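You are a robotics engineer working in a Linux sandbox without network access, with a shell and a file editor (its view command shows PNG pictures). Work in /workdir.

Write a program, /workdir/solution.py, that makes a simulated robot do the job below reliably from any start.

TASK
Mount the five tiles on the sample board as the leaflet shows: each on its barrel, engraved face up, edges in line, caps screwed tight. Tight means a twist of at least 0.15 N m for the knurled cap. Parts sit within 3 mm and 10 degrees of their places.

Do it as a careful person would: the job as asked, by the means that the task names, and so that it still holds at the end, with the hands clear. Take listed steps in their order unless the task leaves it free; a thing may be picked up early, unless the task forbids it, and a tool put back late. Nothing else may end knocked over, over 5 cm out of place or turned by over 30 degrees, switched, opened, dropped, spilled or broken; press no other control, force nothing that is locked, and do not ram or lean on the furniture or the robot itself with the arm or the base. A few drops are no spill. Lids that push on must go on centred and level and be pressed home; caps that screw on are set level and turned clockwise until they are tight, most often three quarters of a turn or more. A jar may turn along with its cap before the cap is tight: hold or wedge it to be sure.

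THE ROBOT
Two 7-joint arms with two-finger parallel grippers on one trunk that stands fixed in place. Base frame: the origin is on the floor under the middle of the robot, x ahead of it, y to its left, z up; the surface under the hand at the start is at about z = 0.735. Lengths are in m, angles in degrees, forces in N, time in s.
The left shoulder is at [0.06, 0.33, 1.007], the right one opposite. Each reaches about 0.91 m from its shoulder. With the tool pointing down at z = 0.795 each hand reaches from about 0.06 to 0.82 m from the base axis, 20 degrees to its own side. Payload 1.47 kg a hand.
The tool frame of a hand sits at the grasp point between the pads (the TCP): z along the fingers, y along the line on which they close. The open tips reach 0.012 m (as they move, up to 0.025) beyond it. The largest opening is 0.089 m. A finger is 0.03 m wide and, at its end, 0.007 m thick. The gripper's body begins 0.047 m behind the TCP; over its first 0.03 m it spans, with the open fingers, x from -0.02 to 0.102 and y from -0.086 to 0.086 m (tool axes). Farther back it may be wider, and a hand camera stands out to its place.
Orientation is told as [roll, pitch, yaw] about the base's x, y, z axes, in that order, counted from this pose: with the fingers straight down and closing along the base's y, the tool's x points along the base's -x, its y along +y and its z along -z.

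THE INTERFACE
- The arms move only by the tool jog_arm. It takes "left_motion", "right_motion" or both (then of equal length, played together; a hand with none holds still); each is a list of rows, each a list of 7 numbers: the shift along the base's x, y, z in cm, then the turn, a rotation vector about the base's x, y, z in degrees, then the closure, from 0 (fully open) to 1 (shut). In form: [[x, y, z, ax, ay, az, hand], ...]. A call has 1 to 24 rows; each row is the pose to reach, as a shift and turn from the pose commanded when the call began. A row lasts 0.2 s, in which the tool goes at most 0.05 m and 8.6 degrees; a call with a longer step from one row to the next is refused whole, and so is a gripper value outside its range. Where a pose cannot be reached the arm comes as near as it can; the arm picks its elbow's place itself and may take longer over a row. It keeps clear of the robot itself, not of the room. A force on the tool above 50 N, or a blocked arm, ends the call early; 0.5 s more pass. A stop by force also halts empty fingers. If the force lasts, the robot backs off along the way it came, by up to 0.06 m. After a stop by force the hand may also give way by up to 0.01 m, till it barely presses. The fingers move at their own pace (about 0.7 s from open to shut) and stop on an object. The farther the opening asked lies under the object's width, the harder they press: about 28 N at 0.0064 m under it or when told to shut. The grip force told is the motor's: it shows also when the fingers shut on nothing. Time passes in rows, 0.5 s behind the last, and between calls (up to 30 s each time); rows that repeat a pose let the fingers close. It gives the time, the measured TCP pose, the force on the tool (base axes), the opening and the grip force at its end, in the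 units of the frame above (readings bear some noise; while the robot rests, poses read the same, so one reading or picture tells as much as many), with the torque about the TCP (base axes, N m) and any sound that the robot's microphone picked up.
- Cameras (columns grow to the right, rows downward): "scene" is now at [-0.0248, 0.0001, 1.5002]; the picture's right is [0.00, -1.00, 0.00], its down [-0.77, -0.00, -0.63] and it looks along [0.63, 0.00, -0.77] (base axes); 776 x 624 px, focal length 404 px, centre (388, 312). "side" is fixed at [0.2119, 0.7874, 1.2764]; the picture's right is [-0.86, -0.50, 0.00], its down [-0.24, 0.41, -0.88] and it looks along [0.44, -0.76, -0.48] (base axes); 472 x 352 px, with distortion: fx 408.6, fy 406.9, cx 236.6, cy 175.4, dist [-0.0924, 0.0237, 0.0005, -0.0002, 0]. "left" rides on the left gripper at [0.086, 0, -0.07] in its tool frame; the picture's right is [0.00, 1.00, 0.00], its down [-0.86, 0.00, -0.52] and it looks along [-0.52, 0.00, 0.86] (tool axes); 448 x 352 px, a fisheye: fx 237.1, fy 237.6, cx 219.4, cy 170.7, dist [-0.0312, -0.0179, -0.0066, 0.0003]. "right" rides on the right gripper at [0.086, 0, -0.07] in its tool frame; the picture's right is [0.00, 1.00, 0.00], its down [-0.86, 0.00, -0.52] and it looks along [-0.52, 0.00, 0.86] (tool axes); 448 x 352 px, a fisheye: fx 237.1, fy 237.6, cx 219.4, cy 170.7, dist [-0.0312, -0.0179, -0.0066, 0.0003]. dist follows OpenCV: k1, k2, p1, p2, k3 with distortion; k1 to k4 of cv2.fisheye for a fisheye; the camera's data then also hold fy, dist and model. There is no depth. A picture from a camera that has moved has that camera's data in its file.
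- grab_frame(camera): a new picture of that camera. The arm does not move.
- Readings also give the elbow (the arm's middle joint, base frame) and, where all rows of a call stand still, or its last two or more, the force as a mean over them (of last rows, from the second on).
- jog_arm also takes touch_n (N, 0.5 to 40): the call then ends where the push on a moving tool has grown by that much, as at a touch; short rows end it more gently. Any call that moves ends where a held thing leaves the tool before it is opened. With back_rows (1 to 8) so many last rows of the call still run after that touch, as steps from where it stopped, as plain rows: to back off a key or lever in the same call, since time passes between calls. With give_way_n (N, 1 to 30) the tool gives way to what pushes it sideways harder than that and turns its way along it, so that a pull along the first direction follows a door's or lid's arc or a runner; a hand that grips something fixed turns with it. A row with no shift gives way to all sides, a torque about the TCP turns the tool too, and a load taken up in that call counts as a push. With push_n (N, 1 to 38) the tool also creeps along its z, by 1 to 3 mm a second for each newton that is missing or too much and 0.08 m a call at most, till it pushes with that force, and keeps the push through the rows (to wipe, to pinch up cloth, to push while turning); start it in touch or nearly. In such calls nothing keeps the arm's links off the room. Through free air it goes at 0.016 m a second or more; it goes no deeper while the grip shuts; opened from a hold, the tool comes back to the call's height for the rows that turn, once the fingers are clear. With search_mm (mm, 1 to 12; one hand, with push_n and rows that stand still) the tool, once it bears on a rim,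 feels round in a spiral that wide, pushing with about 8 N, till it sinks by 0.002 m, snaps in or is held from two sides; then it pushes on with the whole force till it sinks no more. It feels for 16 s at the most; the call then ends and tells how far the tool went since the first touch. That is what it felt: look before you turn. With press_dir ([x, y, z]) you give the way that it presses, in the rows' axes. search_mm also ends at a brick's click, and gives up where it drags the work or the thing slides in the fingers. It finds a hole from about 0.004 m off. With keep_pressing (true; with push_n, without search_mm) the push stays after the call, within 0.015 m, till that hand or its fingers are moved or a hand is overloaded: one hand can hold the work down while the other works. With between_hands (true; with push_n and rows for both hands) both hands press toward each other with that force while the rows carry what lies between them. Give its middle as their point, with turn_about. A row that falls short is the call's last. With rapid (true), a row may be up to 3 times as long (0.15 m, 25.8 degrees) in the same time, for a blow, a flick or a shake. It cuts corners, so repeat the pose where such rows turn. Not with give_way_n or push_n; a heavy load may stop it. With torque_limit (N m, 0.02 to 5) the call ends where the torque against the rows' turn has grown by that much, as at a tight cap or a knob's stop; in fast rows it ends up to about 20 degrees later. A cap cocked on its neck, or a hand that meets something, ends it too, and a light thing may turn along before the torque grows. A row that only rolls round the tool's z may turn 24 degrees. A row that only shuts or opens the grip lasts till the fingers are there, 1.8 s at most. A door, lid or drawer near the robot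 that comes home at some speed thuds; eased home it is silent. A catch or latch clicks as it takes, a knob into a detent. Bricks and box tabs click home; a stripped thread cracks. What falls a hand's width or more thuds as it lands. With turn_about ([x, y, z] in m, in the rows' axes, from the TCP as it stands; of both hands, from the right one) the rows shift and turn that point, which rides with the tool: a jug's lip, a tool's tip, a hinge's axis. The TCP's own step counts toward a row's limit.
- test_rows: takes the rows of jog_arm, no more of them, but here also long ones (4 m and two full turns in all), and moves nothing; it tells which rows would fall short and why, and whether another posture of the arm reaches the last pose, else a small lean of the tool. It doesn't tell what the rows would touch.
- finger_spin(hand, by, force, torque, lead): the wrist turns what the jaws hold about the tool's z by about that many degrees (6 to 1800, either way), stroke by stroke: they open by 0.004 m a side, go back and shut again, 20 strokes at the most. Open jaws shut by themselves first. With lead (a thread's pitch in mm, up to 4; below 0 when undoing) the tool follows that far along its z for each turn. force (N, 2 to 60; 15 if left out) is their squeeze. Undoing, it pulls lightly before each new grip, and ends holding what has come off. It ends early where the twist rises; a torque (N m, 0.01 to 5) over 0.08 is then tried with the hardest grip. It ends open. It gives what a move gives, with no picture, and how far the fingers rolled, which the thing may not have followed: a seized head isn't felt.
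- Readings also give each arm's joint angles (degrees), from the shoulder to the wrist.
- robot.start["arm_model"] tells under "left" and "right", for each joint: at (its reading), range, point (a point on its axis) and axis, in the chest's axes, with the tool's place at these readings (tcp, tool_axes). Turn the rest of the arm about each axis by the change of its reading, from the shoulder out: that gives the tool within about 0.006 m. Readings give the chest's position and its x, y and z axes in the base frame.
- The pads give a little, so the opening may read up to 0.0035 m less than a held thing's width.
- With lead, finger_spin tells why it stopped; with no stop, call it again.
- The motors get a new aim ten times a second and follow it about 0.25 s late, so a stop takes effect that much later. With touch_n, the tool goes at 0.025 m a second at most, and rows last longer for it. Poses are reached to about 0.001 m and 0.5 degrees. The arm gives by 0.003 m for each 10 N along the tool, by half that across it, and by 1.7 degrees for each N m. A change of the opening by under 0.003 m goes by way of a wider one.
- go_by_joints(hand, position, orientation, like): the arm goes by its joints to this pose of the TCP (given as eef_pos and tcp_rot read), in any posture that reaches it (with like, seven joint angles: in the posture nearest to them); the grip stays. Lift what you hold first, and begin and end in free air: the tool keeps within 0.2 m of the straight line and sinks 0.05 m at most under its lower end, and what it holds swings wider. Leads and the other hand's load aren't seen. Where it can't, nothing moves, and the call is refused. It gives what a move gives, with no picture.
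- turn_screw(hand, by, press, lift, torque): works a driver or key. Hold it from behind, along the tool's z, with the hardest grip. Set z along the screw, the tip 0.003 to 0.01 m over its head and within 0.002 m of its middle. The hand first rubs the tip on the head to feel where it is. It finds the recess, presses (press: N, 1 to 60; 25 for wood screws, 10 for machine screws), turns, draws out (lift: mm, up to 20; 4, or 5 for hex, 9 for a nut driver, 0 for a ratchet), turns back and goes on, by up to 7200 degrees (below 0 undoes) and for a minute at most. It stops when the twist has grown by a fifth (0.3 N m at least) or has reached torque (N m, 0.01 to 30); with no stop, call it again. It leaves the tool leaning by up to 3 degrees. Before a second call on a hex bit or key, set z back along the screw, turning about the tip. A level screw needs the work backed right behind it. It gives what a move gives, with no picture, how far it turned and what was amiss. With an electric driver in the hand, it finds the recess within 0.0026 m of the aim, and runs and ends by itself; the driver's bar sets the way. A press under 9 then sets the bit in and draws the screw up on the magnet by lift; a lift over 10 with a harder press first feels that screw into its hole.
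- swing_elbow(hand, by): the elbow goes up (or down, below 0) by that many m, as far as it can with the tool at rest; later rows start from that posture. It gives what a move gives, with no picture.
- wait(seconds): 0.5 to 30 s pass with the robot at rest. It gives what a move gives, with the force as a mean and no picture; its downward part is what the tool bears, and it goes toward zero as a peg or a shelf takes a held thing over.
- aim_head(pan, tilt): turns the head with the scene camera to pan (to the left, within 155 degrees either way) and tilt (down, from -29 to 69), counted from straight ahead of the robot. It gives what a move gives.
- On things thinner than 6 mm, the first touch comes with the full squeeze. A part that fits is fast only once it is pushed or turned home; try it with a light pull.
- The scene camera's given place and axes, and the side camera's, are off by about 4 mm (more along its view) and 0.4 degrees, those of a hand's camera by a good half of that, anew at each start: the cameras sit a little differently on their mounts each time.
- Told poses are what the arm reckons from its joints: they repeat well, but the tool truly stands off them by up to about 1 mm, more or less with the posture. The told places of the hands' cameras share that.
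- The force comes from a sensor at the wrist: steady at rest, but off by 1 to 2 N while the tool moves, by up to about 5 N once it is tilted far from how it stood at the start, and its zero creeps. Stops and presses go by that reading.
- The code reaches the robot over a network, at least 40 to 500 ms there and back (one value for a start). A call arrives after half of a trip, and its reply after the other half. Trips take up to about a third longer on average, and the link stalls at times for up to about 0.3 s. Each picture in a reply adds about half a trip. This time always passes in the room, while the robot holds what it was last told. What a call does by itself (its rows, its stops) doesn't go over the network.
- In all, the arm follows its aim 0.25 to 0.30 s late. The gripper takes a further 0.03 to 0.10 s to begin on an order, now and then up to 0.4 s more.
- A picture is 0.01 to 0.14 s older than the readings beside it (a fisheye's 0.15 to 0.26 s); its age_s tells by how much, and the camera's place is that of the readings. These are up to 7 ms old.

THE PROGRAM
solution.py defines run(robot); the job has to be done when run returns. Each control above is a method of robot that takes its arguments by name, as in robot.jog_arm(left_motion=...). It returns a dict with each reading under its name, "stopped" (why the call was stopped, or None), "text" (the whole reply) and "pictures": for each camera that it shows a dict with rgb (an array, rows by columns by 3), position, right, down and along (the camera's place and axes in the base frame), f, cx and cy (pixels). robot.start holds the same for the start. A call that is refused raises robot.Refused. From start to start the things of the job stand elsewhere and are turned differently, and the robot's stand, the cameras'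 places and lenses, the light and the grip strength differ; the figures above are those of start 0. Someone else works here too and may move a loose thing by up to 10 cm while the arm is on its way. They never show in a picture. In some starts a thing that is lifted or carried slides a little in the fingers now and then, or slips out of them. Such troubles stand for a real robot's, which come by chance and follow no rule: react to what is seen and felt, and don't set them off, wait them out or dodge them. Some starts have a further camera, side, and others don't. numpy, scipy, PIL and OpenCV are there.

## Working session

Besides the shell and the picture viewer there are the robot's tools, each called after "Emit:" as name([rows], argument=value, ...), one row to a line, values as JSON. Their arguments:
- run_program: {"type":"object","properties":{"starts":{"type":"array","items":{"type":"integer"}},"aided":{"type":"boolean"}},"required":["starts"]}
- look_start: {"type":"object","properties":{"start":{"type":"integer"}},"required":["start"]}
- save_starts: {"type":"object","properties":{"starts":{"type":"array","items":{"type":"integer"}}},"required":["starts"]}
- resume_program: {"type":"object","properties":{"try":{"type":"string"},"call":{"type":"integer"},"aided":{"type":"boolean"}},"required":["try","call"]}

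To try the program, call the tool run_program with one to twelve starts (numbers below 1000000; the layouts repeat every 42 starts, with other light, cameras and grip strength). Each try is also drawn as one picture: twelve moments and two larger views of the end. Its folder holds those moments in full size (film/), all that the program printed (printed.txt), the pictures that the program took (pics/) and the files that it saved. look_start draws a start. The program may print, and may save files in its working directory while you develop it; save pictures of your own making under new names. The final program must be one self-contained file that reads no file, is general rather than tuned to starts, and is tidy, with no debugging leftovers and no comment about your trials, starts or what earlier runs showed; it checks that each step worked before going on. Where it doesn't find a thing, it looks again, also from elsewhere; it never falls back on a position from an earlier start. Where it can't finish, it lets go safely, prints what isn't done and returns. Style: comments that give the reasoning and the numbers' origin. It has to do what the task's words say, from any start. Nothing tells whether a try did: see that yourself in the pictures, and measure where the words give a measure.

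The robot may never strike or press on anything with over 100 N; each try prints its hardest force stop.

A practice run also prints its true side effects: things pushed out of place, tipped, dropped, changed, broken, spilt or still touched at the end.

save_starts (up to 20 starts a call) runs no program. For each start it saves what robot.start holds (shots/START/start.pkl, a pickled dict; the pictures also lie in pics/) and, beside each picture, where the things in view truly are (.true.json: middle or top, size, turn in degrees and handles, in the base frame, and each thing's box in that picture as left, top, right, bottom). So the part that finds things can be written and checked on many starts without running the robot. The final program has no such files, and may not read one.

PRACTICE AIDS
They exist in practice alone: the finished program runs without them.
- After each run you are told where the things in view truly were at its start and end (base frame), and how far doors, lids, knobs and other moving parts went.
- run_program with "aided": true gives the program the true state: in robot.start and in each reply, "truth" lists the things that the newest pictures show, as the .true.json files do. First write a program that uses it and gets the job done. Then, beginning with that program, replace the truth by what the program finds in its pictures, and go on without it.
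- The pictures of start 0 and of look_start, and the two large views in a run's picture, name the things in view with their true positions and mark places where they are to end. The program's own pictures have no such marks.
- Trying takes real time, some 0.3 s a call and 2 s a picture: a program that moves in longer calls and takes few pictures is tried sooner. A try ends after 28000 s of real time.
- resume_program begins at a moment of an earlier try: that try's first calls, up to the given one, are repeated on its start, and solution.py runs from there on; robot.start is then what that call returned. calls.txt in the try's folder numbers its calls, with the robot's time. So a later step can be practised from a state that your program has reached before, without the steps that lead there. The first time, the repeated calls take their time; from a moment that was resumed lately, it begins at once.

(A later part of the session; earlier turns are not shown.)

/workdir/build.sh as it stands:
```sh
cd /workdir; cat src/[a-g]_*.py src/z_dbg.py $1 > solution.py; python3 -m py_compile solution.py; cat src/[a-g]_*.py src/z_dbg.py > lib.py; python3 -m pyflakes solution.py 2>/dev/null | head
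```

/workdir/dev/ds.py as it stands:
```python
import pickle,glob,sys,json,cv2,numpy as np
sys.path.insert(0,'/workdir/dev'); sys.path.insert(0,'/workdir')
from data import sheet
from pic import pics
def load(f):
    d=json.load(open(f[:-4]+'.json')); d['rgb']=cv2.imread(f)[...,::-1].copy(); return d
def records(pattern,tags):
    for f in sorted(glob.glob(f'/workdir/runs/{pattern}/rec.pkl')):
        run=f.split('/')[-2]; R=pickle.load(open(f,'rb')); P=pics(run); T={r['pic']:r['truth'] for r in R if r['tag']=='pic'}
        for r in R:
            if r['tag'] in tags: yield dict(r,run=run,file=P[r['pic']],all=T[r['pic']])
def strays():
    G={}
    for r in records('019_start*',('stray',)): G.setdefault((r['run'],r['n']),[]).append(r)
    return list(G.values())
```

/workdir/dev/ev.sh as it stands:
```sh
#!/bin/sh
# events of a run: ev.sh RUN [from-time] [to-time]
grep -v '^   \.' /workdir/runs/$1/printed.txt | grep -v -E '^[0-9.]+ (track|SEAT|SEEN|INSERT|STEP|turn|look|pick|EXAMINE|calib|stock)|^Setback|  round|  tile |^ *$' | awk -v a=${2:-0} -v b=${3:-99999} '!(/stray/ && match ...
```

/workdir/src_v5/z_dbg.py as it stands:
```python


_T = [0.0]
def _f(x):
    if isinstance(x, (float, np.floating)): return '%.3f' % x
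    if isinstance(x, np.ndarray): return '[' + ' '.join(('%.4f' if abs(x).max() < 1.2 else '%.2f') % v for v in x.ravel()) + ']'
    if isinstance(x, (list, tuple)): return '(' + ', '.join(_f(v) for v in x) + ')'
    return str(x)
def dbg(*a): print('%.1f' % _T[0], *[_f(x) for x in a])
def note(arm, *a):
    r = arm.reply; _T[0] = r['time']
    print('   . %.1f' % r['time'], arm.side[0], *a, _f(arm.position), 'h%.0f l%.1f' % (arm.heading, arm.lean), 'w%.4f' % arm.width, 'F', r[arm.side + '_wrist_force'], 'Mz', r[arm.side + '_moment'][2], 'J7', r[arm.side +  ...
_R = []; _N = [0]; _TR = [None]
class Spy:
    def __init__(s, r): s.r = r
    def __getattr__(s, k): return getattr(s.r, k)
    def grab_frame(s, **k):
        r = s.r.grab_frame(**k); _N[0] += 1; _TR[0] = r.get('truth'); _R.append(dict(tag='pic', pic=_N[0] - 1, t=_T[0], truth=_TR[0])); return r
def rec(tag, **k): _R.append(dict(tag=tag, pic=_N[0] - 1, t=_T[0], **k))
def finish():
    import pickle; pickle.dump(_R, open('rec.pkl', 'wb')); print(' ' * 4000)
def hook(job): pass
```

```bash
        while self.steps_left():
            step = self.steps_left()[0]
            dbg('STEP', step)  #DBG
            attempts[step] -= 1
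            if not self.attempt(self.mount, *step) and not (attempts[step] > 0 and self.come_clear()):
                return


def run(robot):
    robot = Spy(robot)  #DBG
    job = Job(robot)
    hook(job)  #DBG
    try:
        job.work()
    except Missing as why:
        print("Giving up:", why)
    except Exception:  #DBG
        import traceback; traceback.print_exc(file=__import__('sys').stdout)  #DBG
    job.come_clear()
    robot.grab_frame(camera="scene")  #DBG
    left = [label(kind) if kind in TILES else f"{kind} for the {stud} tile" for kind, stud in job.steps_left()]
    print("Not done: " + ", ".join(left) if left else "All done.")
    finish()  #DBG
E
cd dev && python3 - <<'E'
from ed import sub
sub('g_job.py','''            if norm(part.xy - expected.xy) < 0.015 and abs(wrap(heading - arm.heading)) < 45 > abs(lean - arm.lean) < 7:
''','''            same_attitude = abs(wrap(heading - arm.heading)) < 45 and abs(lean - arm.lean) < 7
            if same_attitude and norm(part.xy - expected.xy) < 0.015:
''')
E
cd .. && python3 dev/same.py src_v5 | sed -n '/^@@ -856/,$p'
cat > final.sh <<'E'
cd /workdir; cat src/[a-g]_*.py | grep -v '#DBG$' > solution.py; python3 -m py_compile solution.py; python3 -m pyflakes solution.py 2>/dev/null | head; awk 'length>120 {print FILENAME": "FNR": "length}' solution.py; grep -n -i -E 'dbg|note\(|rec\(|trial|start [0-9]|hook' solution.py; wc -l solution.py
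E
sh final.sh
```

```text
@@ -856 +864,2 @@
-        return at_height(self.axis, seat_height('cap', self.stud) + rise) + grip_offset('cap', self.arm.heading, self.lean)
+        underside = at_height(self.axis, seat_height('cap', self.stud) + rise)
+        return underside + grip_offset('cap', self.arm.heading, self.lean)
@@ -998 +1007 @@
-        bench.enter([p for p in survey.find_parts(bench.board) if self.nearest_arm(p.xy).least_lean(p.kind, p.xy) is not None], 0.025)
+        bench.enter([part for part in survey.find_parts(bench.board) if self.nearest_arm(part.xy).gets_at(part)], 0.025)
@@ -1034 +1043,2 @@
-        self.travel(arm, at_height(xy - 0.03 * direction(heading) - 0.02 * direction(arm.bearing(xy)), AIM), heading, lean)
+        spot = xy - 0.03 * direction(heading) - 0.02 * direction(arm.bearing(xy))
+        self.travel(arm, at_height(spot, AIM), heading, lean)
@@ -1082 +1092,2 @@
-            if norm(part.xy - expected.xy) < 0.015 and abs(wrap(heading - arm.heading)) < 45 and (abs(lean - arm.lean) < 7):
+            same_attitude = abs(wrap(heading - arm.heading)) < 45 and abs(lean - arm.lean) < 7
+            if same_attitude and norm(part.xy - expected.xy) < 0.015:
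@@ -1092 +1103 @@
-            raise Setback(f'the fingers met something beside the {kind}')
+            raise Setback(f'the fingers met something beside the {label(kind)}')
@@ -1108 +1119,2 @@
-            return suits(xy) and all((arm.can_grip(part.kind, xy, arm.bearing(xy) + swing, a) for a in (arm.grip_lean, lean))) and (bench.clearance(*pose(xy), WIDTH[part.kind]) > 0.005) and bench.wrist_is_clear(*pose(xy))
+            heading = arm.bearing(xy) + swing
+            return suits(xy) and all((arm.can_grip(part.kind, xy, heading, a) for a in (arm.grip_lean, lean))) and (bench.clearance(*pose(xy), WIDTH[part.kind]) > 0.005) and bench.wrist_is_clear(*pose(xy))
@@ -1127,0 +1140,3 @@
+
+        def in_reach(xy):
+            return any((arm.can_grip(kind, xy + 0.01 * direction(arm.bearing(xy)), arm.bearing(xy) + 32, lean) for arm in takers))
@@ -1149,2 +1164,2 @@
-                self.put_down(arm, goal, used, suits=lambda xy: any((taker.can_grip(kind, xy + 0.01 * direction(taker.bearing(xy)), taker.bearing(xy) + 32, lean) for taker in takers)))
-        raise Missing(f'no {kind} is to be found')
+                self.put_down(arm, goal, used, suits=in_reach)
+        raise Missing(f'no {label(kind)} is to be found')
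@@ -1200 +1215,3 @@
-        any((self.rescue(kind, xy) for xy in sorted(spots, key=lambda xy: norm(xy - path[1]))))
+        for xy in sorted(spots, key=lambda xy: norm(xy - path[1])):
+            if self.rescue(kind, xy):
+                break
@@ -1211,2 +1228,2 @@
-    def examine(self, kind, xy, swing, manner):
-        bench, arm = (self.bench, self.nearest_arm(xy))
+    def look_round(self, xy, swing):
+        arm = self.nearest_arm(xy)
@@ -1218 +1235 @@
-                if arm.reaches(place, heading, lean) and bench.leaflet_gap(hand).min() > 0.02:
+                if arm.reaches(place, heading, lean) and self.bench.leaflet_gap(hand).min() > 0.02:
@@ -1222,0 +1240,5 @@
+        return (views, heading)
+
+    def examine(self, kind, xy, swing, manner):
+        bench = self.bench
+        views, heading = self.look_round(xy, swing)
@@ -1226 +1248 @@
-        rec('examine', kind=kind, centre=xy, fix=arm.camera_fix, board=bench.board, mounted=list(bench.mounted), n=len(views))
+        rec('examine', kind=kind, centre=xy, fix=self.nearest_arm(xy).camera_fix, board=bench.board, mounted=list(bench.mounted), n=len(views))
@@ -1281 +1303 @@
-            raise Setback(f'the {part.kind} lies out of reach')
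+            raise Setback(f'the {label(part.kind)} lies out of reach')
@@ -1298 +1320 @@
-            raise Setback(f'the {part.kind} lies out of reach')
+            raise Setback(f'the {label(part.kind)} lies out of reach')
@@ -1306 +1328 @@
-                raise Setback(f'the fingers met something beside the {part.kind}')
+                raise Setback(f'the fingers met something beside the {label(part.kind)}')
@@ -1315 +1337,2 @@
-        bench.loose, bench.unclear = ([p for p in parts if norm(p.xy - stray.xy) > 0.02] for parts in (bench.loose, bench.unclear))
+        bench.loose = [p for p in bench.loose if norm(p.xy - stray.xy) > 0.02]
+        bench.unclear = [p for p in bench.unclear if norm(p.xy - stray.xy) > 0.02]
@@ -1370,2 +1393,4 @@
-        any((self.rescue(kind, bench.stud(stud), *look) for look in CLOSER_LOOKS))
-        raise Setback(f'the {kind} does not go onto its stud')
+        for look in CLOSER_LOOKS:
+            if self.rescue(kind, bench.stud(stud), *look):
+                break
+        raise Setback(f'the {label(kind)} does not go onto its stud')
@@ -1376 +1401,2 @@
-        scores = prism.score([view], np.r_[part.xy, part.top - prism.half, 0, 0, part.yaw] + offsets * (0.001, 0.001, 0, 0, 0, 1))
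+        poses = np.r_[part.xy, part.top - prism.half, 0, 0, part.yaw] + offsets * (0.001, 0.001, 0, 0, 0, 1)
+        scores = prism.score([view], poses)
@@ -1389,0 +1416,13 @@
+
+    def approach_cap(self, arm, stud, lean):
+        screwing = self.screwings[stud]
+        if not arm.held:
+            arm.set_opening(WIDTH['cap'] + 0.012)
+            self.look_at_stud(arm, 'cap', stud, lean)
+        holding = bool(arm.held)
+        screwing.begin(arm, lean)
+        if not holding:
+            arm.go(np.r_[screwing.grip_place()[:2], TRAVEL])
+            if arm.touch_down(screwing.grip_place(), 5):
+                raise Setback('the fingers met something beside the cap')
+        return screwing
@@ -1417,13 +1455,0 @@
-    def approach_cap(self, arm, stud, lean):
-        screwing = self.screwings[stud]
-        if not arm.held:
-            arm.set_opening(WIDTH['cap'] + 0.012)
-            self.look_at_stud(arm, 'cap', stud, lean)
-        holding = bool(arm.held)
-        screwing.begin(arm, lean)
-        if not holding:
-            arm.go(np.r_[screwing.grip_place()[:2], TRAVEL])
-            if arm.touch_down(screwing.grip_place(), 5):
-                raise Setback('the fingers met something beside the cap')
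-        return screwing
-
@@ -1444,0 +1471,3 @@
+            if not isinstance(why, Setback):
+                import traceback
+                traceback.print_exc(file=__import__('sys').stdout)
@@ -1448,0 +1478,3 @@
+
+    def come_clear(self):
+        return any((self.attempt(self.recover) for _ in range(4)))
@@ -1461,3 +1492,0 @@
-
-    def come_clear(self):
-        return any((self.attempt(self.recover) for _ in range(4)))
@@ -1478 +1507 @@
-    left = [f'{kind} tile' if kind in TILES else f'{kind} for the {stud} tile' for kind, stud in job.steps_left()]
+    left = [label(kind) if kind in TILES else f'{kind} for the {stud} tile' for kind, stud in job.steps_left()]
1964 solution.py
```

```bash
cd /workdir && sh build.sh && rm -rf src_v6 && cp -r src src_v6 && cd dev && timeout 200 python3 x3.py 026_start227 tile 940 945
```

```text
start227 943 teal 0.55 [0.46  0.321 0.776] 71 [([0.461, 0.32, 0.775], 70)]
```

Emit:
run_program(starts=[252,253,254,255,256,257,258,259,260,261,262,263], aided=false)

```text
start 252: the program ran to its end; ended at 1200 s after 700 calls; force stops 0; side effects: none; picture: runs/027_start252/film.png
truly, at the start (base frame, m): grey sample board middle [0.66, 0.08, 0.763], turned -90.0 degrees; short barrel middle [0.481, 0.322, 0.742], turned 103.0 degrees; white tile middle [0.698, 0.388, 0.739], turned 55.0 degrees; tall barrel middle [0.549, -0.056, 0.749], turned 36.0 degrees; red tile middle [0.79, 0.264, 0.739], turned 65.0 degrees; short barrel middle [0.867, -0.179, 0.742], turned -146.0 degrees; beige tile middle [0.619, -0.414, 0.739], turned 4.0 degrees; tall barrel middle [0.513, -0.215, 0.749], turned 22.0 degrees; teal tile middle [0.514, 0.188, 0.739], turned 82.0 degrees; short barrel middle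 [0.792, -0.2, 0.742], turned 135.0 degrees; black tile middle [0.712, -0.15, 0.739], turned -143.0 degrees; knurled cap middle [0.579, 0.295, 0.742], turned -139.0 degrees; knurled cap middle [0.543, 0.352, 0.742], turned -57.0 degrees; knurled cap middle [0.472, -0.29, 0.742], turned 14.0 degrees; knurled cap middle [0.511, 0.007, 0.742], turned 154.0 degrees; knurled cap middle [0.68, -0.348, 0.742], turned 178.0 degrees
truly, at the end (base frame, m): grey sample board middle [0.655, 0.077, 0.763], turned -88.0 degrees; short barrel middle [0.642, 0.201, 0.756], turned 104.0 degrees; white tile middle [0.643, 0.201, 0.767], turned 31.0 degrees; tall barrel middle [0.68, 0.14, 0.763], turned 76.0 degrees; red tile middle [0.68, 0.139, 0.781], turned 32.0 degrees; short barrel middle [0.649, -0.048, 0.756], turned -156.0 degrees; beige tile middle [0.646, 0.076, 0.767], turned 31.0 degrees; tall barrel middle [0.684, 0.016, 0.763], turned 74.0 degrees; teal tile middle [0.684, 0.016, 0.781], turned 92.0 degrees; short barrel middle [0.646, 0.076, 0.756], turned -165.0 degrees; black tile middle [0.65, -0.048, 0.767], turned -148.0 degrees; knurled cap middle [0.643, 0.2, 0.778], turned -159.0 degrees; knurled cap middle [0.649, -0.048, 0.778], turned -83.0 degrees; knurled cap middle [0.68, 0.139, 0.792], turned 51.0 degrees; knurled cap middle [0.646, 0.076, 0.778], turned 168.0 degrees; knurled cap middle [0.684, 0.015, 0.792], turned -142.0 degrees

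start 253: the program ran to its end; ended at 1233 s after 804 calls; force stops 0; side effects: none; picture: runs/027_start253/film.png
truly, at the start (base frame, m): grey sample board middle [0.682, 0.174, 0.763], turned -80.0 degrees; short barrel middle [0.719, 0.616, 0.742], turned -121.0 degrees; white tile middle [0.851, 0.547, 0.739], turned 140.0 degrees; tall barrel middle [0.479, 0.441, 0.749], turned 80.0 degrees; red tile middle [0.546, 0.585, 0.739], turned 94.0 degrees; short barrel middle [0.511, 0.091, 0.742], turned 77.0 degrees; beige tile middle [0.643, -0.078, 0.739], turned 116.0 degrees; tall barrel middle [0.584, -0.227, 0.749], turned -166.0 degrees; teal tile middle [0.728, 0.42, 0.739], turned -55.0 degrees; short barrel middle [0.724, -0.086, 0.742], turned 85.0 degrees; black tile middle [0.777, -0.287, 0.739], turned 74.0 degrees; knurled cap middle [0.648, 0.483, 0.742], turned -104.0 degrees; knurled cap middle [0.538, 0.277, 0.742], turned 172.0 degrees; knurled cap middle [0.479, 0.291, 0.742], turned 10.0 degrees; knurled cap middle [0.491, -0.191, 0.742], turned 125.0 degrees; knurled cap middle [0.669, -0.232, 0.742], turned 143.0 degrees
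truly, at the end (base frame, m): grey sample board middle [0.678, 0.174, 0.763], turned -80.0 degrees; short barrel middle [0.669, 0.172, 0.756], turned -134.0 degrees; white tile middle [0.648, 0.294, 0.767], turned 99.0 degrees; tall barrel middle [0.693, 0.239, 0.763], turned 75.0 degrees; red tile middle [0.693, 0.24, 0.781], turned 39.0 degrees; short barrel middle [0.647, 0.294, 0.756], turned 115.0 degrees; beige tile middle [0.669, 0.172, 0.767], turned 159.0 degrees; tall barrel middle [0.715, 0.117, 0.763], turned -105.0 degrees; teal tile middle [0.714, 0.117, 0.781], turned -80.0 degrees; short barrel middle [0.69, 0.051, 0.756], turned 141.0 degrees; black tile middle [0.69, 0.05, 0.767], turned 100.0 degrees; knurled cap middle [0.694, 0.24, 0.792], turned -138.0 degrees; knurled cap middle [0.648, 0.295, 0.778], turned 160.0 degrees; knurled cap middle [0.669, 0.173, 0.778], turned -2.0 degrees; knurled cap middle [0.69, 0.05, 0.778], turned 154.0 degrees; knurled cap middle [0.715, 0.118, 0.792], turned 175.0 degrees

start 254: the program ran to its end; ended at 1280 s after 698 calls; force stops 0; side effects: none; picture: runs/027_start254/film.png
truly, at the start (base frame, m): grey sample board middle [0.647, 0.16, 0.763], turned -85.0 degrees; short barrel middle [0.459, 0.63, 0.742], turned 156.0 degrees; white tile middle [0.478, 0.119, 0.739], turned -9.0 degrees; tall barrel middle [0.68, 0.551, 0.749], turned -18.0 degrees; red tile middle [0.467, 0.281, 0.739], turned -119.0 degrees; short barrel middle [0.413, 0.018, 0.742], turned 65.0 degrees; beige tile middle [0.54, -0.123, 0.739], turned 118.0 degrees; tall barrel middle [0.462, -0.332, 0.749], turned 175.0 degrees; teal tile middle [0.485, 0.402, 0.739], turned -134.0 degrees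; short barrel middle [0.511, 0.015, 0.742], turned -179.0 degrees; black tile middle [0.666, -0.237, 0.739], turned 55.0 degrees; knurled cap middle [0.373, 0.217, 0.742], turned -57.0 degrees; knurled cap middle [0.471, 0.484, 0.742], turned -97.0 degrees; knurled cap middle [0.393, 0.115, 0.742], turned 73.0 degrees; knurled cap middle [0.452, -0.226, 0.742], turned -156.0 degrees; knurled cap middle [0.491, -0.389, 0.742], turned 76.0 degrees
truly, at the end (base frame, m): grey sample board middle [0.645, 0.161, 0.763], turned -86.0 degrees; short barrel middle [0.644, 0.037, 0.756], turned 123.0 degrees; white tile middle [0.628, 0.284, 0.767], turned -26.0 degrees; tall barrel middle [0.668, 0.224, 0.763], turned -34.0 degrees; red tile middle [0.667, 0.224, 0.781], turned -148.0 degrees; short barrel middle [0.628, 0.283, 0.756], turned 109.0 degrees; beige tile middle [0.636, 0.16, 0.767], turned 154.0 degrees; tall barrel middle [0.676, 0.1, 0.763], turned -111.0 degrees; teal tile middle [0.676, 0.101, 0.781], turned -146.0 degrees; short barrel middle [0.636, 0.16, 0.756], turned -140.0 degrees; black tile middle [0.644, 0.037, 0.767], turned 93.0 degrees; knurled cap middle [0.668, 0.224, 0.792], turned -67.0 degrees; knurled cap middle [0.628, 0.284, 0.778], turned -138.0 degrees; knurled cap middle [0.636, 0.16, 0.778], turned 85.0 degrees; knurled cap middle [0.644, 0.036, 0.778], turned -125.0 degrees; knurled cap middle [0.676, 0.1, 0.792], turned 123.0 degrees

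start 255: the program ran to its end; ended at 1122 s after 721 calls; force stops 0; side effects: none; picture: runs/027_start255/film.png
truly, at the start (base frame, m): grey sample board middle [0.507, 0.095, 0.763], turned -86.0 degrees; short barrel middle [0.473, 0.364, 0.742], turned -70.0 degrees; white tile middle [0.438, 0.537, 0.739], turned 5.0 degrees; tall barrel middle [0.486, 0.458, 0.749], turned 137.0 degrees; red tile middle [0.66, 0.413, 0.739], turned 122.0 degrees; short barrel middle [0.367, -0.146, 0.742], turned 85.0 degrees; beige tile middle [0.526, -0.401, 0.739], turned -140.0 degrees; tall barrel middle [0.387, 0.019, 0.749], turned 80.0 degrees; teal tile middle [0.351, 0.122, 0.739], turned -81.0 degrees; short barrel middle [0.32, -0.154, 0.742], turned 164.0 degrees; black tile middle [0.538, -0.234, 0.739], turned 173.0 degrees; knurled cap middle [0.351, 0.194, 0.742], turned 178.0 degrees; knurled cap middle [0.479, 0.317, 0.742], turned 163.0 degrees; knurled cap middle [0.456, -0.323, 0.742], turned -95.0 degrees; knurled cap middle [0.407, -0.339, 0.742], turned 16.0 degrees; knurled cap middle [0.504, -0.17, 0.742], turned 21.0 degrees
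truly, at the end (base frame, m): grey sample board middle [0.506, 0.095, 0.763], turned -86.0 degrees; short barrel middle [0.487, 0.218, 0.756], turned -20.0 degrees; white tile middle [0.487, 0.218, 0.767], turned -26.0 degrees; tall barrel middle [0.537, 0.036, 0.763], turned 110.0 degrees; red tile middle [0.528, 0.159, 0.781], turned 94.0 degrees; short barrel middle [0.496, 0.094, 0.756], turned 81.0 degrees; beige tile middle [0.497, 0.094, 0.767], turned -86.0 degrees; tall barrel middle [0.528, 0.159, 0.763], turned 89.0 degrees; teal tile middle [0.537, 0.035, 0.781], turned -86.0 degrees; short barrel middle [0.506, -0.029, 0.756], turned -131.0 degrees; black tile middle [0.506, -0.029, 0.767], turned -145.0 degrees; knurled cap middle [0.497, 0.094, 0.778], turned -179.0 degrees; knurled cap middle [0.487, 0.218, 0.778], turned 143.0 degrees; knurled cap middle [0.528, 0.159, 0.792], turned -122.0 degrees; knurled cap middle [0.537, 0.035, 0.792], turned -6.0 degrees; knurled cap middle [0.506, -0.029, 0.778], turned 53.0 degrees

start 256: the program ran to its end; ended at 1303 s after 805 calls; force stops 0; side effects: none; picture: runs/027_start256/film.png
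truly, at the start (base frame, m): grey sample board middle [0.631, 0.012, 0.763], turned 177.0 degrees; short barrel middle [0.65, 0.348, 0.742], turned -101.0 degrees; white tile middle [0.645, 0.436, 0.739], turned 60.0 degrees; tall barrel middle [0.765, 0.191, 0.749], turned -132.0 degrees; red tile middle [0.536, 0.358, 0.739], turned -124.0 degrees; short barrel middle [0.531, -0.362, 0.742], turned 127.0 degrees; beige tile middle [0.658, -0.198, 0.739], turned 93.0 degrees; tall barrel middle [0.807, -0.29, 0.749], turned -34.0 degrees; teal tile middle [0.636, 0.208, 0.739], turned -102.0 degrees; short barrel middle [0.631, -0.264, 0.742], turned -177.0 degrees; black tile middle [0.869, -0.386, 0.739], turned -120.0 degrees; knurled cap middle [0.795, 0.267, 0.742], turned -94.0 degrees; knurled cap middle [0.69, 0.574, 0.742], turned -155.0 degrees; knurled cap middle [0.575, -0.202, 0.742], turned 53.0 degrees; knurled cap middle [0.582, -0.456, 0.742], turned -74.0 degrees; knurled cap middle [0.75, -0.249, 0.742], turned 1.0 degrees
truly, at the end (base frame, m): grey sample board middle [0.636, 0.011, 0.763], turned 176.0 degrees; short barrel middle [0.513, 0.028, 0.756], turned 174.0 degrees; white tile middle [0.76, 0.013, 0.767], turned -4.0 degrees; tall barrel middle [0.696, -0.019, 0.763], turned -98.0 degrees; red tile middle [0.696, -0.019, 0.781], turned -124.0 degrees; short barrel middle [0.636, 0.02, 0.756], turned -143.0 degrees; beige tile middle [0.636, 0.02, 0.767], turned 115.0 degrees; tall barrel middle [0.572, -0.012, 0.763], turned 47.0 degrees; teal tile middle [0.572, -0.012, 0.781], turned -124.0 degrees; short barrel middle [0.76, 0.012, 0.756], turned 161.0 degrees; black tile middle [0.513, 0.028, 0.767], turned -66.0 degrees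; knurled cap middle [0.76, 0.012, 0.778], turned -92.0 degrees; knurled cap middle [0.572, -0.011, 0.792], turned -119.0 degrees; knurled cap middle [0.636, 0.02, 0.778], turned 98.0 degrees; knurled cap middle [0.696, -0.019, 0.792], turned -5.0 degrees; knurled cap middle [0.512, 0.028, 0.778], turned 49.0 degrees

start 257: the program ran to its end; ended at 6438 s after 4107 calls; force stops 0; side effects: none; picture: runs/027_start257/film.png
truly, at the start (base frame, m): grey sample board middle [0.589, 0.154, 0.763], turned -85.0 degrees; short barrel middle [0.552, 0.374, 0.742], turned 17.0 degrees; white tile middle [0.734, 0.173, 0.739], turned 95.0 degrees; tall barrel middle [0.469, 0.459, 0.749], turned 23.0 degrees; red tile middle [0.779, 0.428, 0.739], turned 134.0 degrees; short barrel middle [0.447, 0.059, 0.742], turned 66.0 degrees; beige tile middle [0.524, -0.287, 0.739], turned -104.0 degrees; tall barrel middle [0.71, -0.04, 0.749], turned 37.0 degrees; teal tile middle [0.621, 0.463, 0.739], turned 101.0 degrees; short barrel middle [0.601, -0.205, 0.742], turned -129.0 degrees; black tile middle [0.48, -0.095, 0.739], turned 39.0 degrees; knurled cap middle [0.621, 0.621, 0.742], turned 63.0 degrees; knurled cap middle [0.717, 0.249, 0.742], turned 13.0 degrees; knurled cap middle [0.783, 0.111, 0.742], turned -178.0 degrees; knurled cap middle [0.759, -0.169, 0.742], turned 90.0 degrees; knurled cap middle [0.698, -0.163, 0.742], turned 123.0 degrees
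truly, at the end (base frame, m): grey sample board middle [0.602, 0.287, 0.763], turned -69.0 degrees; short barrel middle [0.55, 0.4, 0.756], turned 33.0 degrees; white tile middle [0.55, 0.4, 0.767], turned 111.0 degrees; tall barrel middle [0.605, 0.355, 0.763], turned 26.0 degrees; red tile middle [0.605, 0.355, 0.781], turned 111.0 degrees; short barrel middle [0.594, 0.284, 0.756], turned 123.0 degrees; beige tile middle [0.593, 0.284, 0.767], turned -69.0 degrees; tall barrel middle [0.649, 0.238, 0.763], turned 31.0 degrees; teal tile middle [0.649, 0.238, 0.781], turned 29.0 degrees; short barrel middle [0.638, 0.168, 0.756], turned -121.0 degrees; black tile middle [0.637, 0.168, 0.767], turned 50.0 degrees; knurled cap middle [0.594, 0.284, 0.778], turned 30.0 degrees; knurled cap middle [0.55, 0.4, 0.778], turned 12.0 degrees; knurled cap middle [0.816, 0.099, 0.742], turned -171.0 degrees; knurled cap middle [0.606, 0.355, 0.792], turned -36.0 degrees; knurled cap middle [0.637, 0.168, 0.778], turned 99.0 degrees

start 258: the program ran to its end; ended at 1247 s after 835 calls; force stops 0; side effects: none; picture: runs/027_start258/film.png
truly, at the start (base frame, m): grey sample board middle [0.55, 0.151, 0.763], turned -95.0 degrees; short barrel middle [0.77, 0.165, 0.742], turned -86.0 degrees; white tile middle [0.818, 0.447, 0.739], turned -177.0 degrees; tall barrel middle [0.505, 0.593, 0.749], turned 72.0 degrees; red tile middle [0.613, 0.405, 0.739], turned 72.0 degrees; short barrel middle [0.645, -0.228, 0.742], turned 120.0 degrees; beige tile middle [0.742, -0.289, 0.739], turned -51.0 degrees; tall barrel middle [0.48, -0.129, 0.749], turned 15.0 degrees; teal tile middle [0.445, 0.429, 0.739], turned 148.0 degrees; short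 barrel middle [0.557, -0.161, 0.742], turned -114.0 degrees; black tile middle [0.804, -0.096, 0.739], turned -13.0 degrees; knurled cap middle [0.706, 0.289, 0.742], turned -14.0 degrees; knurled cap middle [0.736, 0.533, 0.742], turned -175.0 degrees; knurled cap middle [0.664, 0.066, 0.742], turned -43.0 degrees; knurled cap middle [0.567, -0.089, 0.742], turned 170.0 degrees; knurled cap middle [0.609, -0.101, 0.742], turned -83.0 degrees
truly, at the end (base frame, m): grey sample board middle [0.545, 0.149, 0.763], turned -96.0 degrees; short barrel middle [0.524, 0.026, 0.756], turned -53.0 degrees; white tile middle [0.548, 0.274, 0.767], turned 144.0 degrees; tall barrel middle [0.565, 0.085, 0.763], turned 38.0 degrees; red tile middle [0.578, 0.208, 0.781], turned 24.0 degrees; short barrel middle [0.536, 0.15, 0.756], turned 108.0 degrees; beige tile middle [0.536, 0.15, 0.767], turned -96.0 degrees; tall barrel middle [0.578, 0.208, 0.763], turned 57.0 degrees; teal tile middle [0.566, 0.085, 0.781], turned 83.0 degrees; short barrel middle [0.548, 0.273, 0.756], turned -77.0 degrees; black tile middle [0.524, 0.026, 0.767], turned -36.0 degrees; knurled cap middle [0.548, 0.273, 0.778], turned -43.0 degrees; knurled cap middle [0.565, 0.085, 0.792], turned 136.0 degrees; knurled cap middle [0.536, 0.15, 0.778], turned -48.0 degrees; knurled cap middle [0.523, 0.026, 0.778], turned 175.0 degrees; knurled cap middle [0.578, 0.208, 0.792], turned -75.0 degrees

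start 259: the program ran to its end; ended at 1170 s after 759 calls; force stops 0; side effects: none; picture: runs/027_start259/film.png
truly, at the start (base frame, m): grey sample board middle [0.546, 0.108, 0.763], turned -90.0 degrees; short barrel middle [0.725, 0.273, 0.742], turned 144.0 degrees; white tile middle [0.506, 0.436, 0.739], turned -166.0 degrees; tall barrel middle [0.772, 0.429, 0.749], turned -1.0 degrees; red tile middle [0.597, 0.438, 0.739], turned -76.0 degrees; short barrel middle [0.489, -0.375, 0.742], turned -87.0 degrees; beige tile middle [0.692, 0.006, 0.739], turned 125.0 degrees; tall barrel middle [0.681, -0.251, 0.749], turned 112.0 degrees; teal tile middle [0.686, 0.486, 0.739], turned -165.0 degrees; short barrel middle [0.519, -0.266, 0.742], turned 134.0 degrees; black tile middle [0.517, -0.196, 0.739], turned 88.0 degrees; knurled cap middle [0.438, 0.337, 0.742], turned -161.0 degrees; knurled cap middle [0.421, 0.107, 0.742], turned -176.0 degrees; knurled cap middle [0.373, -0.364, 0.742], turned 6.0 degrees; knurled cap middle [0.61, -0.379, 0.742], turned 70.0 degrees; knurled cap middle [0.367, -0.103, 0.742], turned -179.0 degrees
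truly, at the end (base frame, m): grey sample board middle [0.541, 0.108, 0.763], turned -89.0 degrees; short barrel middle [0.531, 0.231, 0.756], turned -151.0 degrees; white tile middle [0.531, 0.232, 0.767], turned 150.0 degrees; tall barrel middle [0.568, 0.046, 0.763], turned -10.0 degrees; red tile middle [0.567, 0.17, 0.781], turned -90.0 degrees; short barrel middle [0.533, -0.016, 0.756], turned -79.0 degrees; beige tile middle [0.531, 0.108, 0.767], turned 150.0 degrees; tall barrel middle [0.567, 0.17, 0.763], turned -103.0 degrees; teal tile middle [0.568, 0.046, 0.781], turned 150.0 degrees; short barrel middle [0.531, 0.108, 0.756], turned 136.0 degrees; black tile middle [0.532, -0.016, 0.767], turned 90.0 degrees; knurled cap middle [0.53, 0.232, 0.778], turned 171.0 degrees; knurled cap middle [0.532, 0.108, 0.778], turned -169.0 degrees; knurled cap middle [0.568, 0.046, 0.792], turned -13.0 degrees; knurled cap middle [0.567, 0.17, 0.792], turned 111.0 degrees; knurled cap middle [0.533, -0.016, 0.778], turned 96.0 degrees

start 260: the program ran to its end; ended at 1131 s after 784 calls; force stops 0; side effects: none; picture: runs/027_start260/film.png
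truly, at the start (base frame, m): grey sample board middle [0.674, 0.119, 0.763], turned 92.0 degrees; short barrel middle [0.809, 0.537, 0.742], turned 41.0 degrees; white tile middle [0.591, 0.498, 0.739], turned -178.0 degrees; tall barrel middle [0.585, 0.367, 0.749], turned -134.0 degrees; red tile middle [0.753, 0.461, 0.739], turned -173.0 degrees; short barrel middle [0.618, -0.331, 0.742], turned -3.0 degrees; beige tile middle [0.63, -0.185, 0.739], turned 16.0 degrees; tall barrel middle [0.786, 0.061, 0.749], turned -48.0 degrees; teal tile middle [0.502, 0.414, 0.739], turned 44.0 degrees; short barrel middle [0.657, -0.267, 0.742], turned 158.0 degrees; black tile middle [0.758, -0.272, 0.739], turned 164.0 degrees; knurled cap middle [0.478, 0.543, 0.742], turned 43.0 degrees; knurled cap middle [0.643, 0.654, 0.742], turned 90.0 degrees; knurled cap middle [0.808, -0.14, 0.742], turned -16.0 degrees; knurled cap middle [0.525, 0.131, 0.742], turned 59.0 degrees; knurled cap middle [0.485, -0.073, 0.742], turned -174.0 degrees
truly, at the end (base frame, m): grey sample board middle [0.672, 0.12, 0.763], turned 92.0 degrees; short barrel middle [0.681, 0.12, 0.756], turned 27.0 degrees; white tile middle [0.684, -0.004, 0.767], turned 152.0 degrees; tall barrel middle [0.647, 0.057, 0.763], turned -137.0 degrees; red tile middle [0.647, 0.057, 0.781], turned 151.0 degrees; short barrel middle [0.678, 0.244, 0.756], turned 59.0 degrees; beige tile middle [0.681, 0.12, 0.767], turned 31.0 degrees; tall barrel middle [0.644, 0.181, 0.763], turned -26.0 degrees; teal tile middle [0.644, 0.182, 0.781], turned 32.0 degrees; short barrel middle [0.685, -0.003, 0.756], turned 153.0 degrees; black tile middle [0.677, 0.245, 0.767], turned -148.0 degrees; knurled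 cap middle [0.677, 0.244, 0.778], turned -11.0 degrees; knurled cap middle [0.647, 0.057, 0.792], turned 36.0 degrees; knurled cap middle [0.643, 0.181, 0.792], turned 14.0 degrees; knurled cap middle [0.684, -0.003, 0.778], turned 57.0 degrees; knurled cap middle [0.681, 0.12, 0.778], turned -155.0 degrees

start 261: the program ran to its end; ended at 1394 s after 760 calls; force stops 0; side effects: none; picture: runs/027_start261/film.png
truly, at the start (base frame, m): grey sample board middle [0.62, 0.052, 0.763], turned -8.0 degrees; short barrel middle [0.593, 0.443, 0.742], turned -86.0 degrees; white tile middle [0.603, 0.206, 0.739], turned -17.0 degrees; tall barrel middle [0.561, 0.516, 0.749], turned -152.0 degrees; red tile middle [0.655, 0.329, 0.739], turned -144.0 degrees; short barrel middle [0.626, -0.079, 0.742], turned -133.0 degrees; beige tile middle [0.682, -0.438, 0.739], turned 115.0 degrees; tall barrel middle [0.642, -0.156, 0.749], turned 23.0 degrees; teal tile middle [0.48, 0.246, 0.739], turned 44.0 degrees; short barrel middle [0.536, -0.245, 0.742], turned -2.0 degrees; black tile middle [0.775, -0.086, 0.739], turned 7.0 degrees; knurled cap middle [0.527, 0.4, 0.742], turned 77.0 degrees; knurled cap middle [0.65, 0.542, 0.742], turned -155.0 degrees; knurled cap middle [0.559, -0.304, 0.742], turned 117.0 degrees; knurled cap middle [0.756, -0.193, 0.742], turned -31.0 degrees; knurled cap middle [0.842, -0.18, 0.742], turned 112.0 degrees
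truly, at the end (base frame, m): grey sample board middle [0.62, 0.055, 0.763], turned -9.0 degrees; short barrel middle [0.619, 0.046, 0.756], turned 163.0 degrees; white tile middle [0.496, 0.065, 0.767], turned -69.0 degrees; tall barrel middle [0.563, 0.091, 0.763], turned 89.0 degrees; red tile middle [0.563, 0.091, 0.781], turned 171.0 degrees; short barrel middle [0.495, 0.065, 0.756], turned 163.0 degrees; beige tile middle [0.618, 0.047, 0.767], turned 171.0 degrees; tall barrel middle [0.685, 0.072, 0.763], turned -31.0 degrees; teal tile middle [0.685, 0.072, 0.781], turned -9.0 degrees; short barrel middle [0.741, 0.027, 0.756], turned -26.0 degrees; black tile middle [0.741, 0.027, 0.767], turned 51.0 degrees; knurled cap middle [0.496, 0.065, 0.778], turned 122.0 degrees; knurled cap middle [0.618, 0.046, 0.778], turned -122.0 degrees; knurled cap middle [0.563, 0.091, 0.792], turned 160.0 degrees; knurled cap middle [0.741, 0.027, 0.778], turned -56.0 degrees; knurled cap middle [0.685, 0.072, 0.792], turned -146.0 degrees

start 262: the program ran to its end; ended at 1246 s after 769 calls; force stops 0; side effects: none; picture: runs/027_start262/film.png
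truly, at the start (base frame, m): grey sample board middle [0.721, 0.171, 0.763], turned -93.0 degrees; short barrel middle [0.568, 0.365, 0.742], turned -41.0 degrees; white tile middle [0.657, 0.528, 0.739], turned -120.0 degrees; tall barrel middle [0.559, 0.042, 0.749], turned -158.0 degrees; red tile middle [0.737, 0.427, 0.739], turned 146.0 degrees; short barrel middle [0.506, -0.131, 0.742], turned 128.0 degrees; beige tile middle [0.718, -0.105, 0.739], turned 91.0 degrees; tall barrel middle [0.577, -0.155, 0.749], turned 12.0 degrees; teal tile middle [0.556, 0.241, 0.739], turned -153.0 degrees; short barrel middle [0.68, -0.329, 0.742], turned 49.0 degrees; black tile middle [0.746, -0.247, 0.739], turned 129.0 degrees; knurled cap middle [0.597, 0.317, 0.742], turned -17.0 degrees; knurled cap middle [0.678, 0.605, 0.742], turned 86.0 degrees; knurled cap middle [0.787, -0.134, 0.742], turned -95.0 degrees; knurled cap middle [0.587, 0.141, 0.742], turned -99.0 degrees; knurled cap middle [0.569, -0.221, 0.742], turned -128.0 degrees
truly, at the end (base frame, m): grey sample board middle [0.718, 0.169, 0.763], turned -93.0 degrees; short barrel middle [0.716, 0.294, 0.756], turned -38.0 degrees; white tile middle [0.716, 0.294, 0.767], turned -94.0 degrees; tall barrel middle [0.748, 0.23, 0.763], turned -133.0 degrees; red tile middle [0.749, 0.23, 0.781], turned 86.0 degrees; short barrel middle [0.71, 0.17, 0.756], turned 169.0 degrees; beige tile middle [0.71, 0.17, 0.767], turned 86.0 degrees; tall barrel middle [0.742, 0.106, 0.763], turned 51.0 degrees; teal tile middle [0.742, 0.106, 0.781], turned -154.0 degrees; short barrel middle [0.703, 0.046, 0.756], turned 104.0 degrees; black tile middle [0.703, 0.046, 0.767], turned 146.0 degrees; knurled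 cap middle [0.716, 0.294, 0.778], turned -39.0 degrees; knurled cap middle [0.702, 0.046, 0.778], turned 40.0 degrees; knurled cap middle [0.749, 0.23, 0.792], turned -72.0 degrees; knurled cap middle [0.709, 0.17, 0.778], turned -103.0 degrees; knurled cap middle [0.742, 0.106, 0.792], turned 174.0 degrees

start 263: the program ran to its end; ended at 1001 s after 694 calls; force stops 0; side effects: none; picture: runs/027_start263/film.png
truly, at the start (base frame, m): grey sample board middle [0.541, 0.135, 0.763], turned -86.0 degrees; short barrel middle [0.529, 0.356, 0.742], turned 6.0 degrees; white tile middle [0.558, 0.469, 0.739], turned 75.0 degrees; tall barrel middle [0.811, 0.397, 0.749], turned -92.0 degrees; red tile middle [0.415, 0.431, 0.739], turned 17.0 degrees; short barrel middle [0.617, -0.156, 0.742], turned -89.0 degrees; beige tile middle [0.686, -0.077, 0.739], turned -18.0 degrees; tall barrel middle [0.377, -0.014, 0.749], turned -100.0 degrees; teal tile middle [0.461, 0.575, 0.739], turned -27.0 degrees; short barrel middle [0.465, -0.194, 0.742], turned -104.0 degrees; black tile middle [0.477, -0.123, 0.739], turned -109.0 degrees; knurled cap middle [0.368, 0.303, 0.742], turned 140.0 degrees; knurled cap middle [0.591, 0.58, 0.742], turned -33.0 degrees; knurled cap middle [0.4, 0.206, 0.742], turned -135.0 degrees; knurled cap middle [0.456, -0.381, 0.742], turned -120.0 degrees; knurled cap middle [0.389, 0.037, 0.742], turned -86.0 degrees
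truly, at the end (base frame, m): grey sample board middle [0.539, 0.136, 0.763], turned -86.0 degrees; short barrel middle [0.521, 0.259, 0.756], turned 7.0 degrees; white tile middle [0.52, 0.259, 0.767], turned 35.0 degrees; tall barrel middle [0.57, 0.076, 0.763], turned -100.0 degrees; red tile middle [0.561, 0.2, 0.781], turned -26.0 degrees; short barrel middle [0.54, 0.011, 0.756], turned -102.0 degrees; beige tile middle [0.53, 0.135, 0.767], turned -85.0 degrees; tall barrel middle [0.561, 0.2, 0.763], turned -28.0 degrees; teal tile middle [0.57, 0.077, 0.781], turned -85.0 degrees; short barrel middle [0.53, 0.135, 0.756], turned -47.0 degrees; black tile middle [0.54, 0.012, 0.767], turned -86.0 degrees; knurled cap middle [0.54, 0.012, 0.778], turned 123.0 degrees; knurled cap middle [0.561, 0.2, 0.792], turned -78.0 degrees; knurled cap middle [0.52, 0.259, 0.778], turned -137.0 degrees; knurled cap middle [0.571, 0.076, 0.792], turned -133.0 degrees; knurled cap middle [0.53, 0.135, 0.778], turned -65.0 degrees
```

```bash
cd /workdir; W=170 sh dev/ev.sh 027_start257 | head -150
```

```text
142.4 SEARCH sink 29.099 err [-0.2802 0.2449] relative [-0.2565 0.2696]
217.1 put down tall barrel [0.6900 -0.0700] lean 3 above 2.113 [5.60 57.60 26.80 69.70 -27.60 55.60 13.60] 
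360.7 put down red [0.7200 0.3950] lean 6 above 1.816 [-20.10 50.40 19.40 81.80 -21.00 45.20 11.90] 
488.1 DOWN white 1443
527.3 TWIST white 1450 0.290
612.0 DOWN beige 1444
651.9 TWIST beige 1450 0.220
742.1 DOWN black 1442
788.3 TWIST black 1450 0.229
815.1 put down cap [0.6150 -0.0850] lean 3 above 1.775 [6.70 41.50 20.10 96.40 -19.40 42.30 12.20] : the force on the tool changed by as mu
898.0 DOWN red 1444
938.6 TWIST red 1450 0.230
956.5 SETBACK the cap has slipped out of the fingers
1557.8 DRAG cap [0.5878 0.2524] 0.748 [0.5824 -0.8129 0.0000] way [0.0433 0.0250] touched True 29.103
1560.6   dragged [43.34 25.10 17.60] [0.50 -1.30 -0.50]
1568.2   stray cap score 0.458 [0.5874 0.2521 0.7619] [127.95 90.00 25.83]
1568.2 GRASP left cap [0.5874 0.2521] 0.752 [0.6150 -0.7886 -0.0000] swing -43.648 lean 0 width 0.022 gap -0.003
1576.1   touch above 29.597
1576.1 SETBACK the fingers met something beside the cap
2104.2 DRAG cap [0.5846 0.2495] 0.752 [0.5900 -0.8074 0.0000] way [-0.0354 -0.0354] touched True 24.786
2106.9   dragged [-35.96 -35.96 14.79] [0.30 -1.50 -0.80]
2115.0   stray cap score 0.454 [0.5848 0.2493 0.7627] [126.19 90.00 32.63]
2115.0 GRASP left cap [0.5848 0.2493] 0.753 [0.5904 -0.8071 -0.0000] swing -45.073 lean -12 width 0.022 gap -0.006
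2121.8   touch above 29.551
2121.8 SETBACK the fingers met something beside the cap
2649.6 DRAG cap [0.5876 0.2520] 0.747 [0.5663 -0.8242 0.0000] way [0.0433 0.0250] touched True 29.479
2652.4   dragged [43.15 25.40 20.28] [0.10 -1.80 -0.10]
2660.1   stray cap score 0.457 [0.5871 0.2516 0.7619] [127.33 90.00 18.86]
2660.1 GRASP left cap [0.5871 0.2516] 0.752 [0.6064 -0.7952 -0.0000] swing 45.792 lean 0 width 0.014 gap -0.014
2668.9   touch above 30.996
2668.9 SETBACK the fingers met something beside the cap
3205.1 GRASP left cap [0.6002 0.2401] 0.785 [0.6307 -0.7760 -0.0000] swing -41.445 lean 0 width 0.022 gap 0.008
3212.5 SETBACK the fingers did not close on the cap
3734.6 GRASP left cap [0.6001 0.2403] 0.785 [0.6334 -0.7738 0.0000] swing -41.273 lean -12 width 0.022 gap -0.001
3747.2 SETBACK the cap has slipped out of the fingers
4330.6 GRASP left cap [0.5921 0.3719] 0.785 [0.8105 -0.5857 0.0000] swing -40.355 lean 0 width 0.022 gap 0.008
4338.0 SETBACK the fingers did not close on the cap
4889.4   stray cap score 0.446 [0.6201 0.2629 0.7574] [321.94 90.00 64.91]
4898.9 DRAG cap [0.6201 0.2629] 0.747 [0.7874 -0.6165 0.0000] way [0.0354 0.0354] touched True 26.708
4901.6   dragged [34.97 36.11 15.71] [-0.20 -2.50 -0.20]
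5042.6 put down cap [0.7050 0.3950] lean 0 above 3.440 [-34.70 58.50 43.60 77.40 -42.40 60.70 21.10]  the force on the tool changed by as muc
5045.0 GRASP left red [0.6062 0.3543] 0.777 [0.0000 0.0000 1.0000] swing -12.001 lean 0 width 0.054 gap 0.015
5057.9 put down red [0.6900 0.5000] lean 0 above 1.764 [-42.30 59.10 41.50 75.60 -40.70 60.10 20.00] 
5060.3 GRASP left teal [0.6499 0.2376] 0.777 [0.0000 0.0000 1.0000] swing -0.545 lean 0 width 0.054 gap 0.015
5067.8 SETBACK the fingers did not close on the teal tile
5212.8 DOWN red 1453
5255.7 TWIST red 1450 0.201
5818.6 GRASP left cap [0.6207 0.2653] 0.753 [0.7546 -0.6562 -0.0000] swing -34.435 lean -12 width 0.022 gap -0.005
5826.2   touch above 28.984
5826.2 SETBACK the fingers met something beside the cap
6373.6   stray cap score 0.420 [0.6211 0.2664 0.7624] [319.24 90.00 8.62]
6383.6 DRAG cap [0.6211 0.2664] 0.752 [0.7574 -0.6529 0.0000] way [0.0354 0.0354] touched True 21.208
6386.3   dragged [35.64 34.73 10.21] [-0.20 -3.30 0.00]
Giving up: no cap is to be found
Not done: cap for the teal tile
```

```bash
cd /workdir && for s in 252 253 254 255 256 258 259 260 261 262 263; do echo == $s; W=150 sh dev/ev.sh 027_start$s | grep -v -E "DOWN|TWIST|put down|SEARCH|DETOUR" | head -12; grep TWIST runs/027_start$s/printed.txt | awk '{printf "%s ", $5}'; echo; done
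```

```text
== 252
All done.
0.260 0.210 0.230 0.230 0.240 
== 253
1036.2 SETBACK the cap has slipped out of the fingers
All done.
0.290 0.230 0.290 0.240 0.260 
== 254
All done.
0.240 0.230 0.210 0.190 0.230 0.220 
== 255
104.9 SETBACK the short barrel has slipped out of the fingers
322.6 SETBACK the beige tile has slipped out of the fingers
351.0   stray beige score 0.811 [0.4773 -0.1386 0.7401] [82.99 -0.35 28.22]
351.0 GRASP right beige [0.4773 -0.1386] 0.735 [-0.0007 -0.0060 1.0000] swing -33.425 lean 0 width 0.054 gap 0.005
All done.
0.219 0.202 0.260 0.238 0.230 
== 256
123.7 SETBACK the fingers did not close on the short barrel
718.9 SETBACK the left arm fell short
All done.
0.231 0.270 0.210 0.270 0.221 
== 258
322.8 SETBACK the beige tile has slipped out of the fingers
362.5   stray beige score 0.724 [0.5325 0.1132 0.7542] [291.86 0.00 69.78]
362.5 GRASP left beige [0.5325 0.1132] 0.749 [-0.0000 0.0000 1.0000] swing -33.711 lean 0 width 0.054 gap 0.006
373.1 SETBACK the beige tile has slipped out of the fingers
394.5   stray beige score 0.656 [0.5165 0.1814 0.7599] [119.89 14.01 -30.74]
394.5 GRASP left beige [0.5165 0.1814] 0.750 [-0.1206 0.2099 0.9703] swing -13.584 lean 0 width 0.054 gap 0.014
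404.6 SETBACK the beige tile has slipped out of the fingers
427.0   stray beige score 0.715 [0.5030 0.1785 0.7550] [225.67 0.00 -12.05]
427.0 GRASP left beige [0.5030 0.1785] 0.750 [0.0000 0.0000 1.0000] swing -7.498 lean 0 width 0.054 gap 0.023
All done.
0.221 0.200 0.240 0.190 0.260 0.260 0.201 
== 259
156.3 SETBACK the tall barrel has slipped out of the fingers
183.9   stray tall barrel score 0.450 [0.6516 -0.2312 0.7460] [50.41 0.00 -6.28]
190.1   stray tall barrel score 0.634 [0.6518 -0.2296 0.7493] [100.79 90.00 -10.74]
190.1 GRASP right tall barrel [0.6518 -0.2296] 0.739 [0.1872 -0.9823 -0.0000] swing -88.842 lean -12 width 0.024 gap 0.039
All done.
0.240 0.211 0.200 0.210 0.210 
== 260
193.3 SETBACK the fingers did not close on the short barrel
All done.
0.251 0.200 0.180 0.230 0.260 0.200 
== 261
132.3 SETBACK the fingers did not close on the short barrel
All done.
0.290 0.230 0.231 0.250 0.270 
== 262
All done.
0.200 0.230 0.210 0.200 0.207 
== 263
309.2 SETBACK the black tile has slipped out of the fingers
331.1   stray black score 0.625 [0.5619 -0.0266 0.7533] [122.25 0.00 30.53]
331.1 GRASP left black [0.5619 -0.0266] 0.748 [0.0000 0.0000 1.0000] swing 8.168 lean 0 width 0.054 gap 0.010
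All done.
0.250 0.219 0.219 0.210 0.210 
```

```bash
cd /workdir && grep -v '^   \.' runs/027_start257/printed.txt | awk '$1+0>935 && $1+0<1100' | grep -v -E "  round|  tile " | cut -c1-200 | head -60; cat dev/pic.py
```

```text
938.6 TWIST red 1450 0.230
945.5 track [-0.3760 0.7025 0.1108] raised 0.090 135 1.000
945.5 SEEN red red 0.848 [-0.7500 0.0000 0.0000 0.0000 0.0000 0.0000]
945.5 STEP (cap, teal)
949.4 look cap [0.7830 0.1120] -> (cap, [-0.5386 0.8379]) ()
949.4 pick left cap gap 0.013 swing 0.000 lean 24
956.5 SETBACK the cap has slipped out of the fingers
962.4 STEP (cap, teal)
974.6 calib left [0.59 0.16 275.24] [-0.36 1.02 -5.59 -3.27 1.98 1.26] 388 1.000
974.6 stock [0.59 0.16 275.24] [0.82 -0.01 7.45] ()
983.2 EXAMINE cap [0.7800 0.1140] 3
983.2   stray cap score 0.301 [0.6877 0.2041 0.7894] [184.67 53.53 4.30]
991.4 EXAMINE cap [0.5878 0.1551] 3
991.4   stray cap score 0.368 [0.6118 0.1168 0.7929] [309.36 90.00 52.42]
1000.1 EXAMINE cap [0.5992 0.0306] 3
1000.1   stray cap score 0.335 [0.6260 0.0738 0.7929] [312.40 90.00 52.76]
1009.0 EXAMINE cap [0.5764 0.2796] 3
1009.0   stray cap score 0.373 [0.6011 0.2407 0.7930] [312.59 90.00 61.10]
1026.9 calib left [0.59 0.16 275.25] [-0.30 1.31 -5.22 -3.78 1.16 0.67] 392 1.000
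1026.9 stock [0.59 0.16 275.25] [0.82 -0.01 7.91] ()
1035.6 EXAMINE cap [0.5762 0.2801] 3
1035.6   stray cap score 0.343 [0.6260 0.2194 0.7931] [178.23 90.00 11.73]
1043.3 EXAMINE cap [0.5877 0.1556] 3
1043.3   stray cap score 0.347 [0.5919 0.2249 0.7883] [129.27 0.00 38.09]
1051.9 EXAMINE cap [0.5991 0.0311] 3
1051.9   stray cap score 0.317 [0.5421 0.0667 0.7585] [368.14 90.00 -4.82]
1060.0 EXAMINE cap [0.4300 0.1500] 3
1060.0   stray cap score 0.340 [0.5191 0.2256 0.7571] [11.31 90.00 23.14]
1067.4 EXAMINE cap [0.4300 0.3000] 3
1067.4   stray cap score 0.406 [0.5185 0.2347 0.7576] [174.74 90.00 18.29]
1082.7 EXAMINE cap [0.4300 0.0000] 3
1082.7   stray cap score 0.274 [0.3728 -0.0716 0.7429] [0.77 90.00 66.02]
1095.1 EXAMINE cap [0.4300 0.4500] 3
1095.1   stray cap score 0.295 [0.3741 0.5321 0.7481] [355.34 90.00 -0.42]
import glob,sys
def pics(run): return sorted([f for f in glob.glob(f'/workdir/runs/{run}/pics/*.png') if not f.split('/')[-1].startswith('000_')],key=lambda f:int(f.split('/')[-1].split('_')[0]))
def at(run,t):
    ts=[float(l.split()[1]) for l in open(f'/workdir/runs/{run}/calls.txt') if 'grab_frame' in l]
    i=min(range(len(ts)),key=lambda i:abs(ts[i]-t-0.1)); return pics(run)[i]
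if __name__=='__main__': print(*[at(sys.argv[1],float(t)) for t in sys.argv[2:]])
```

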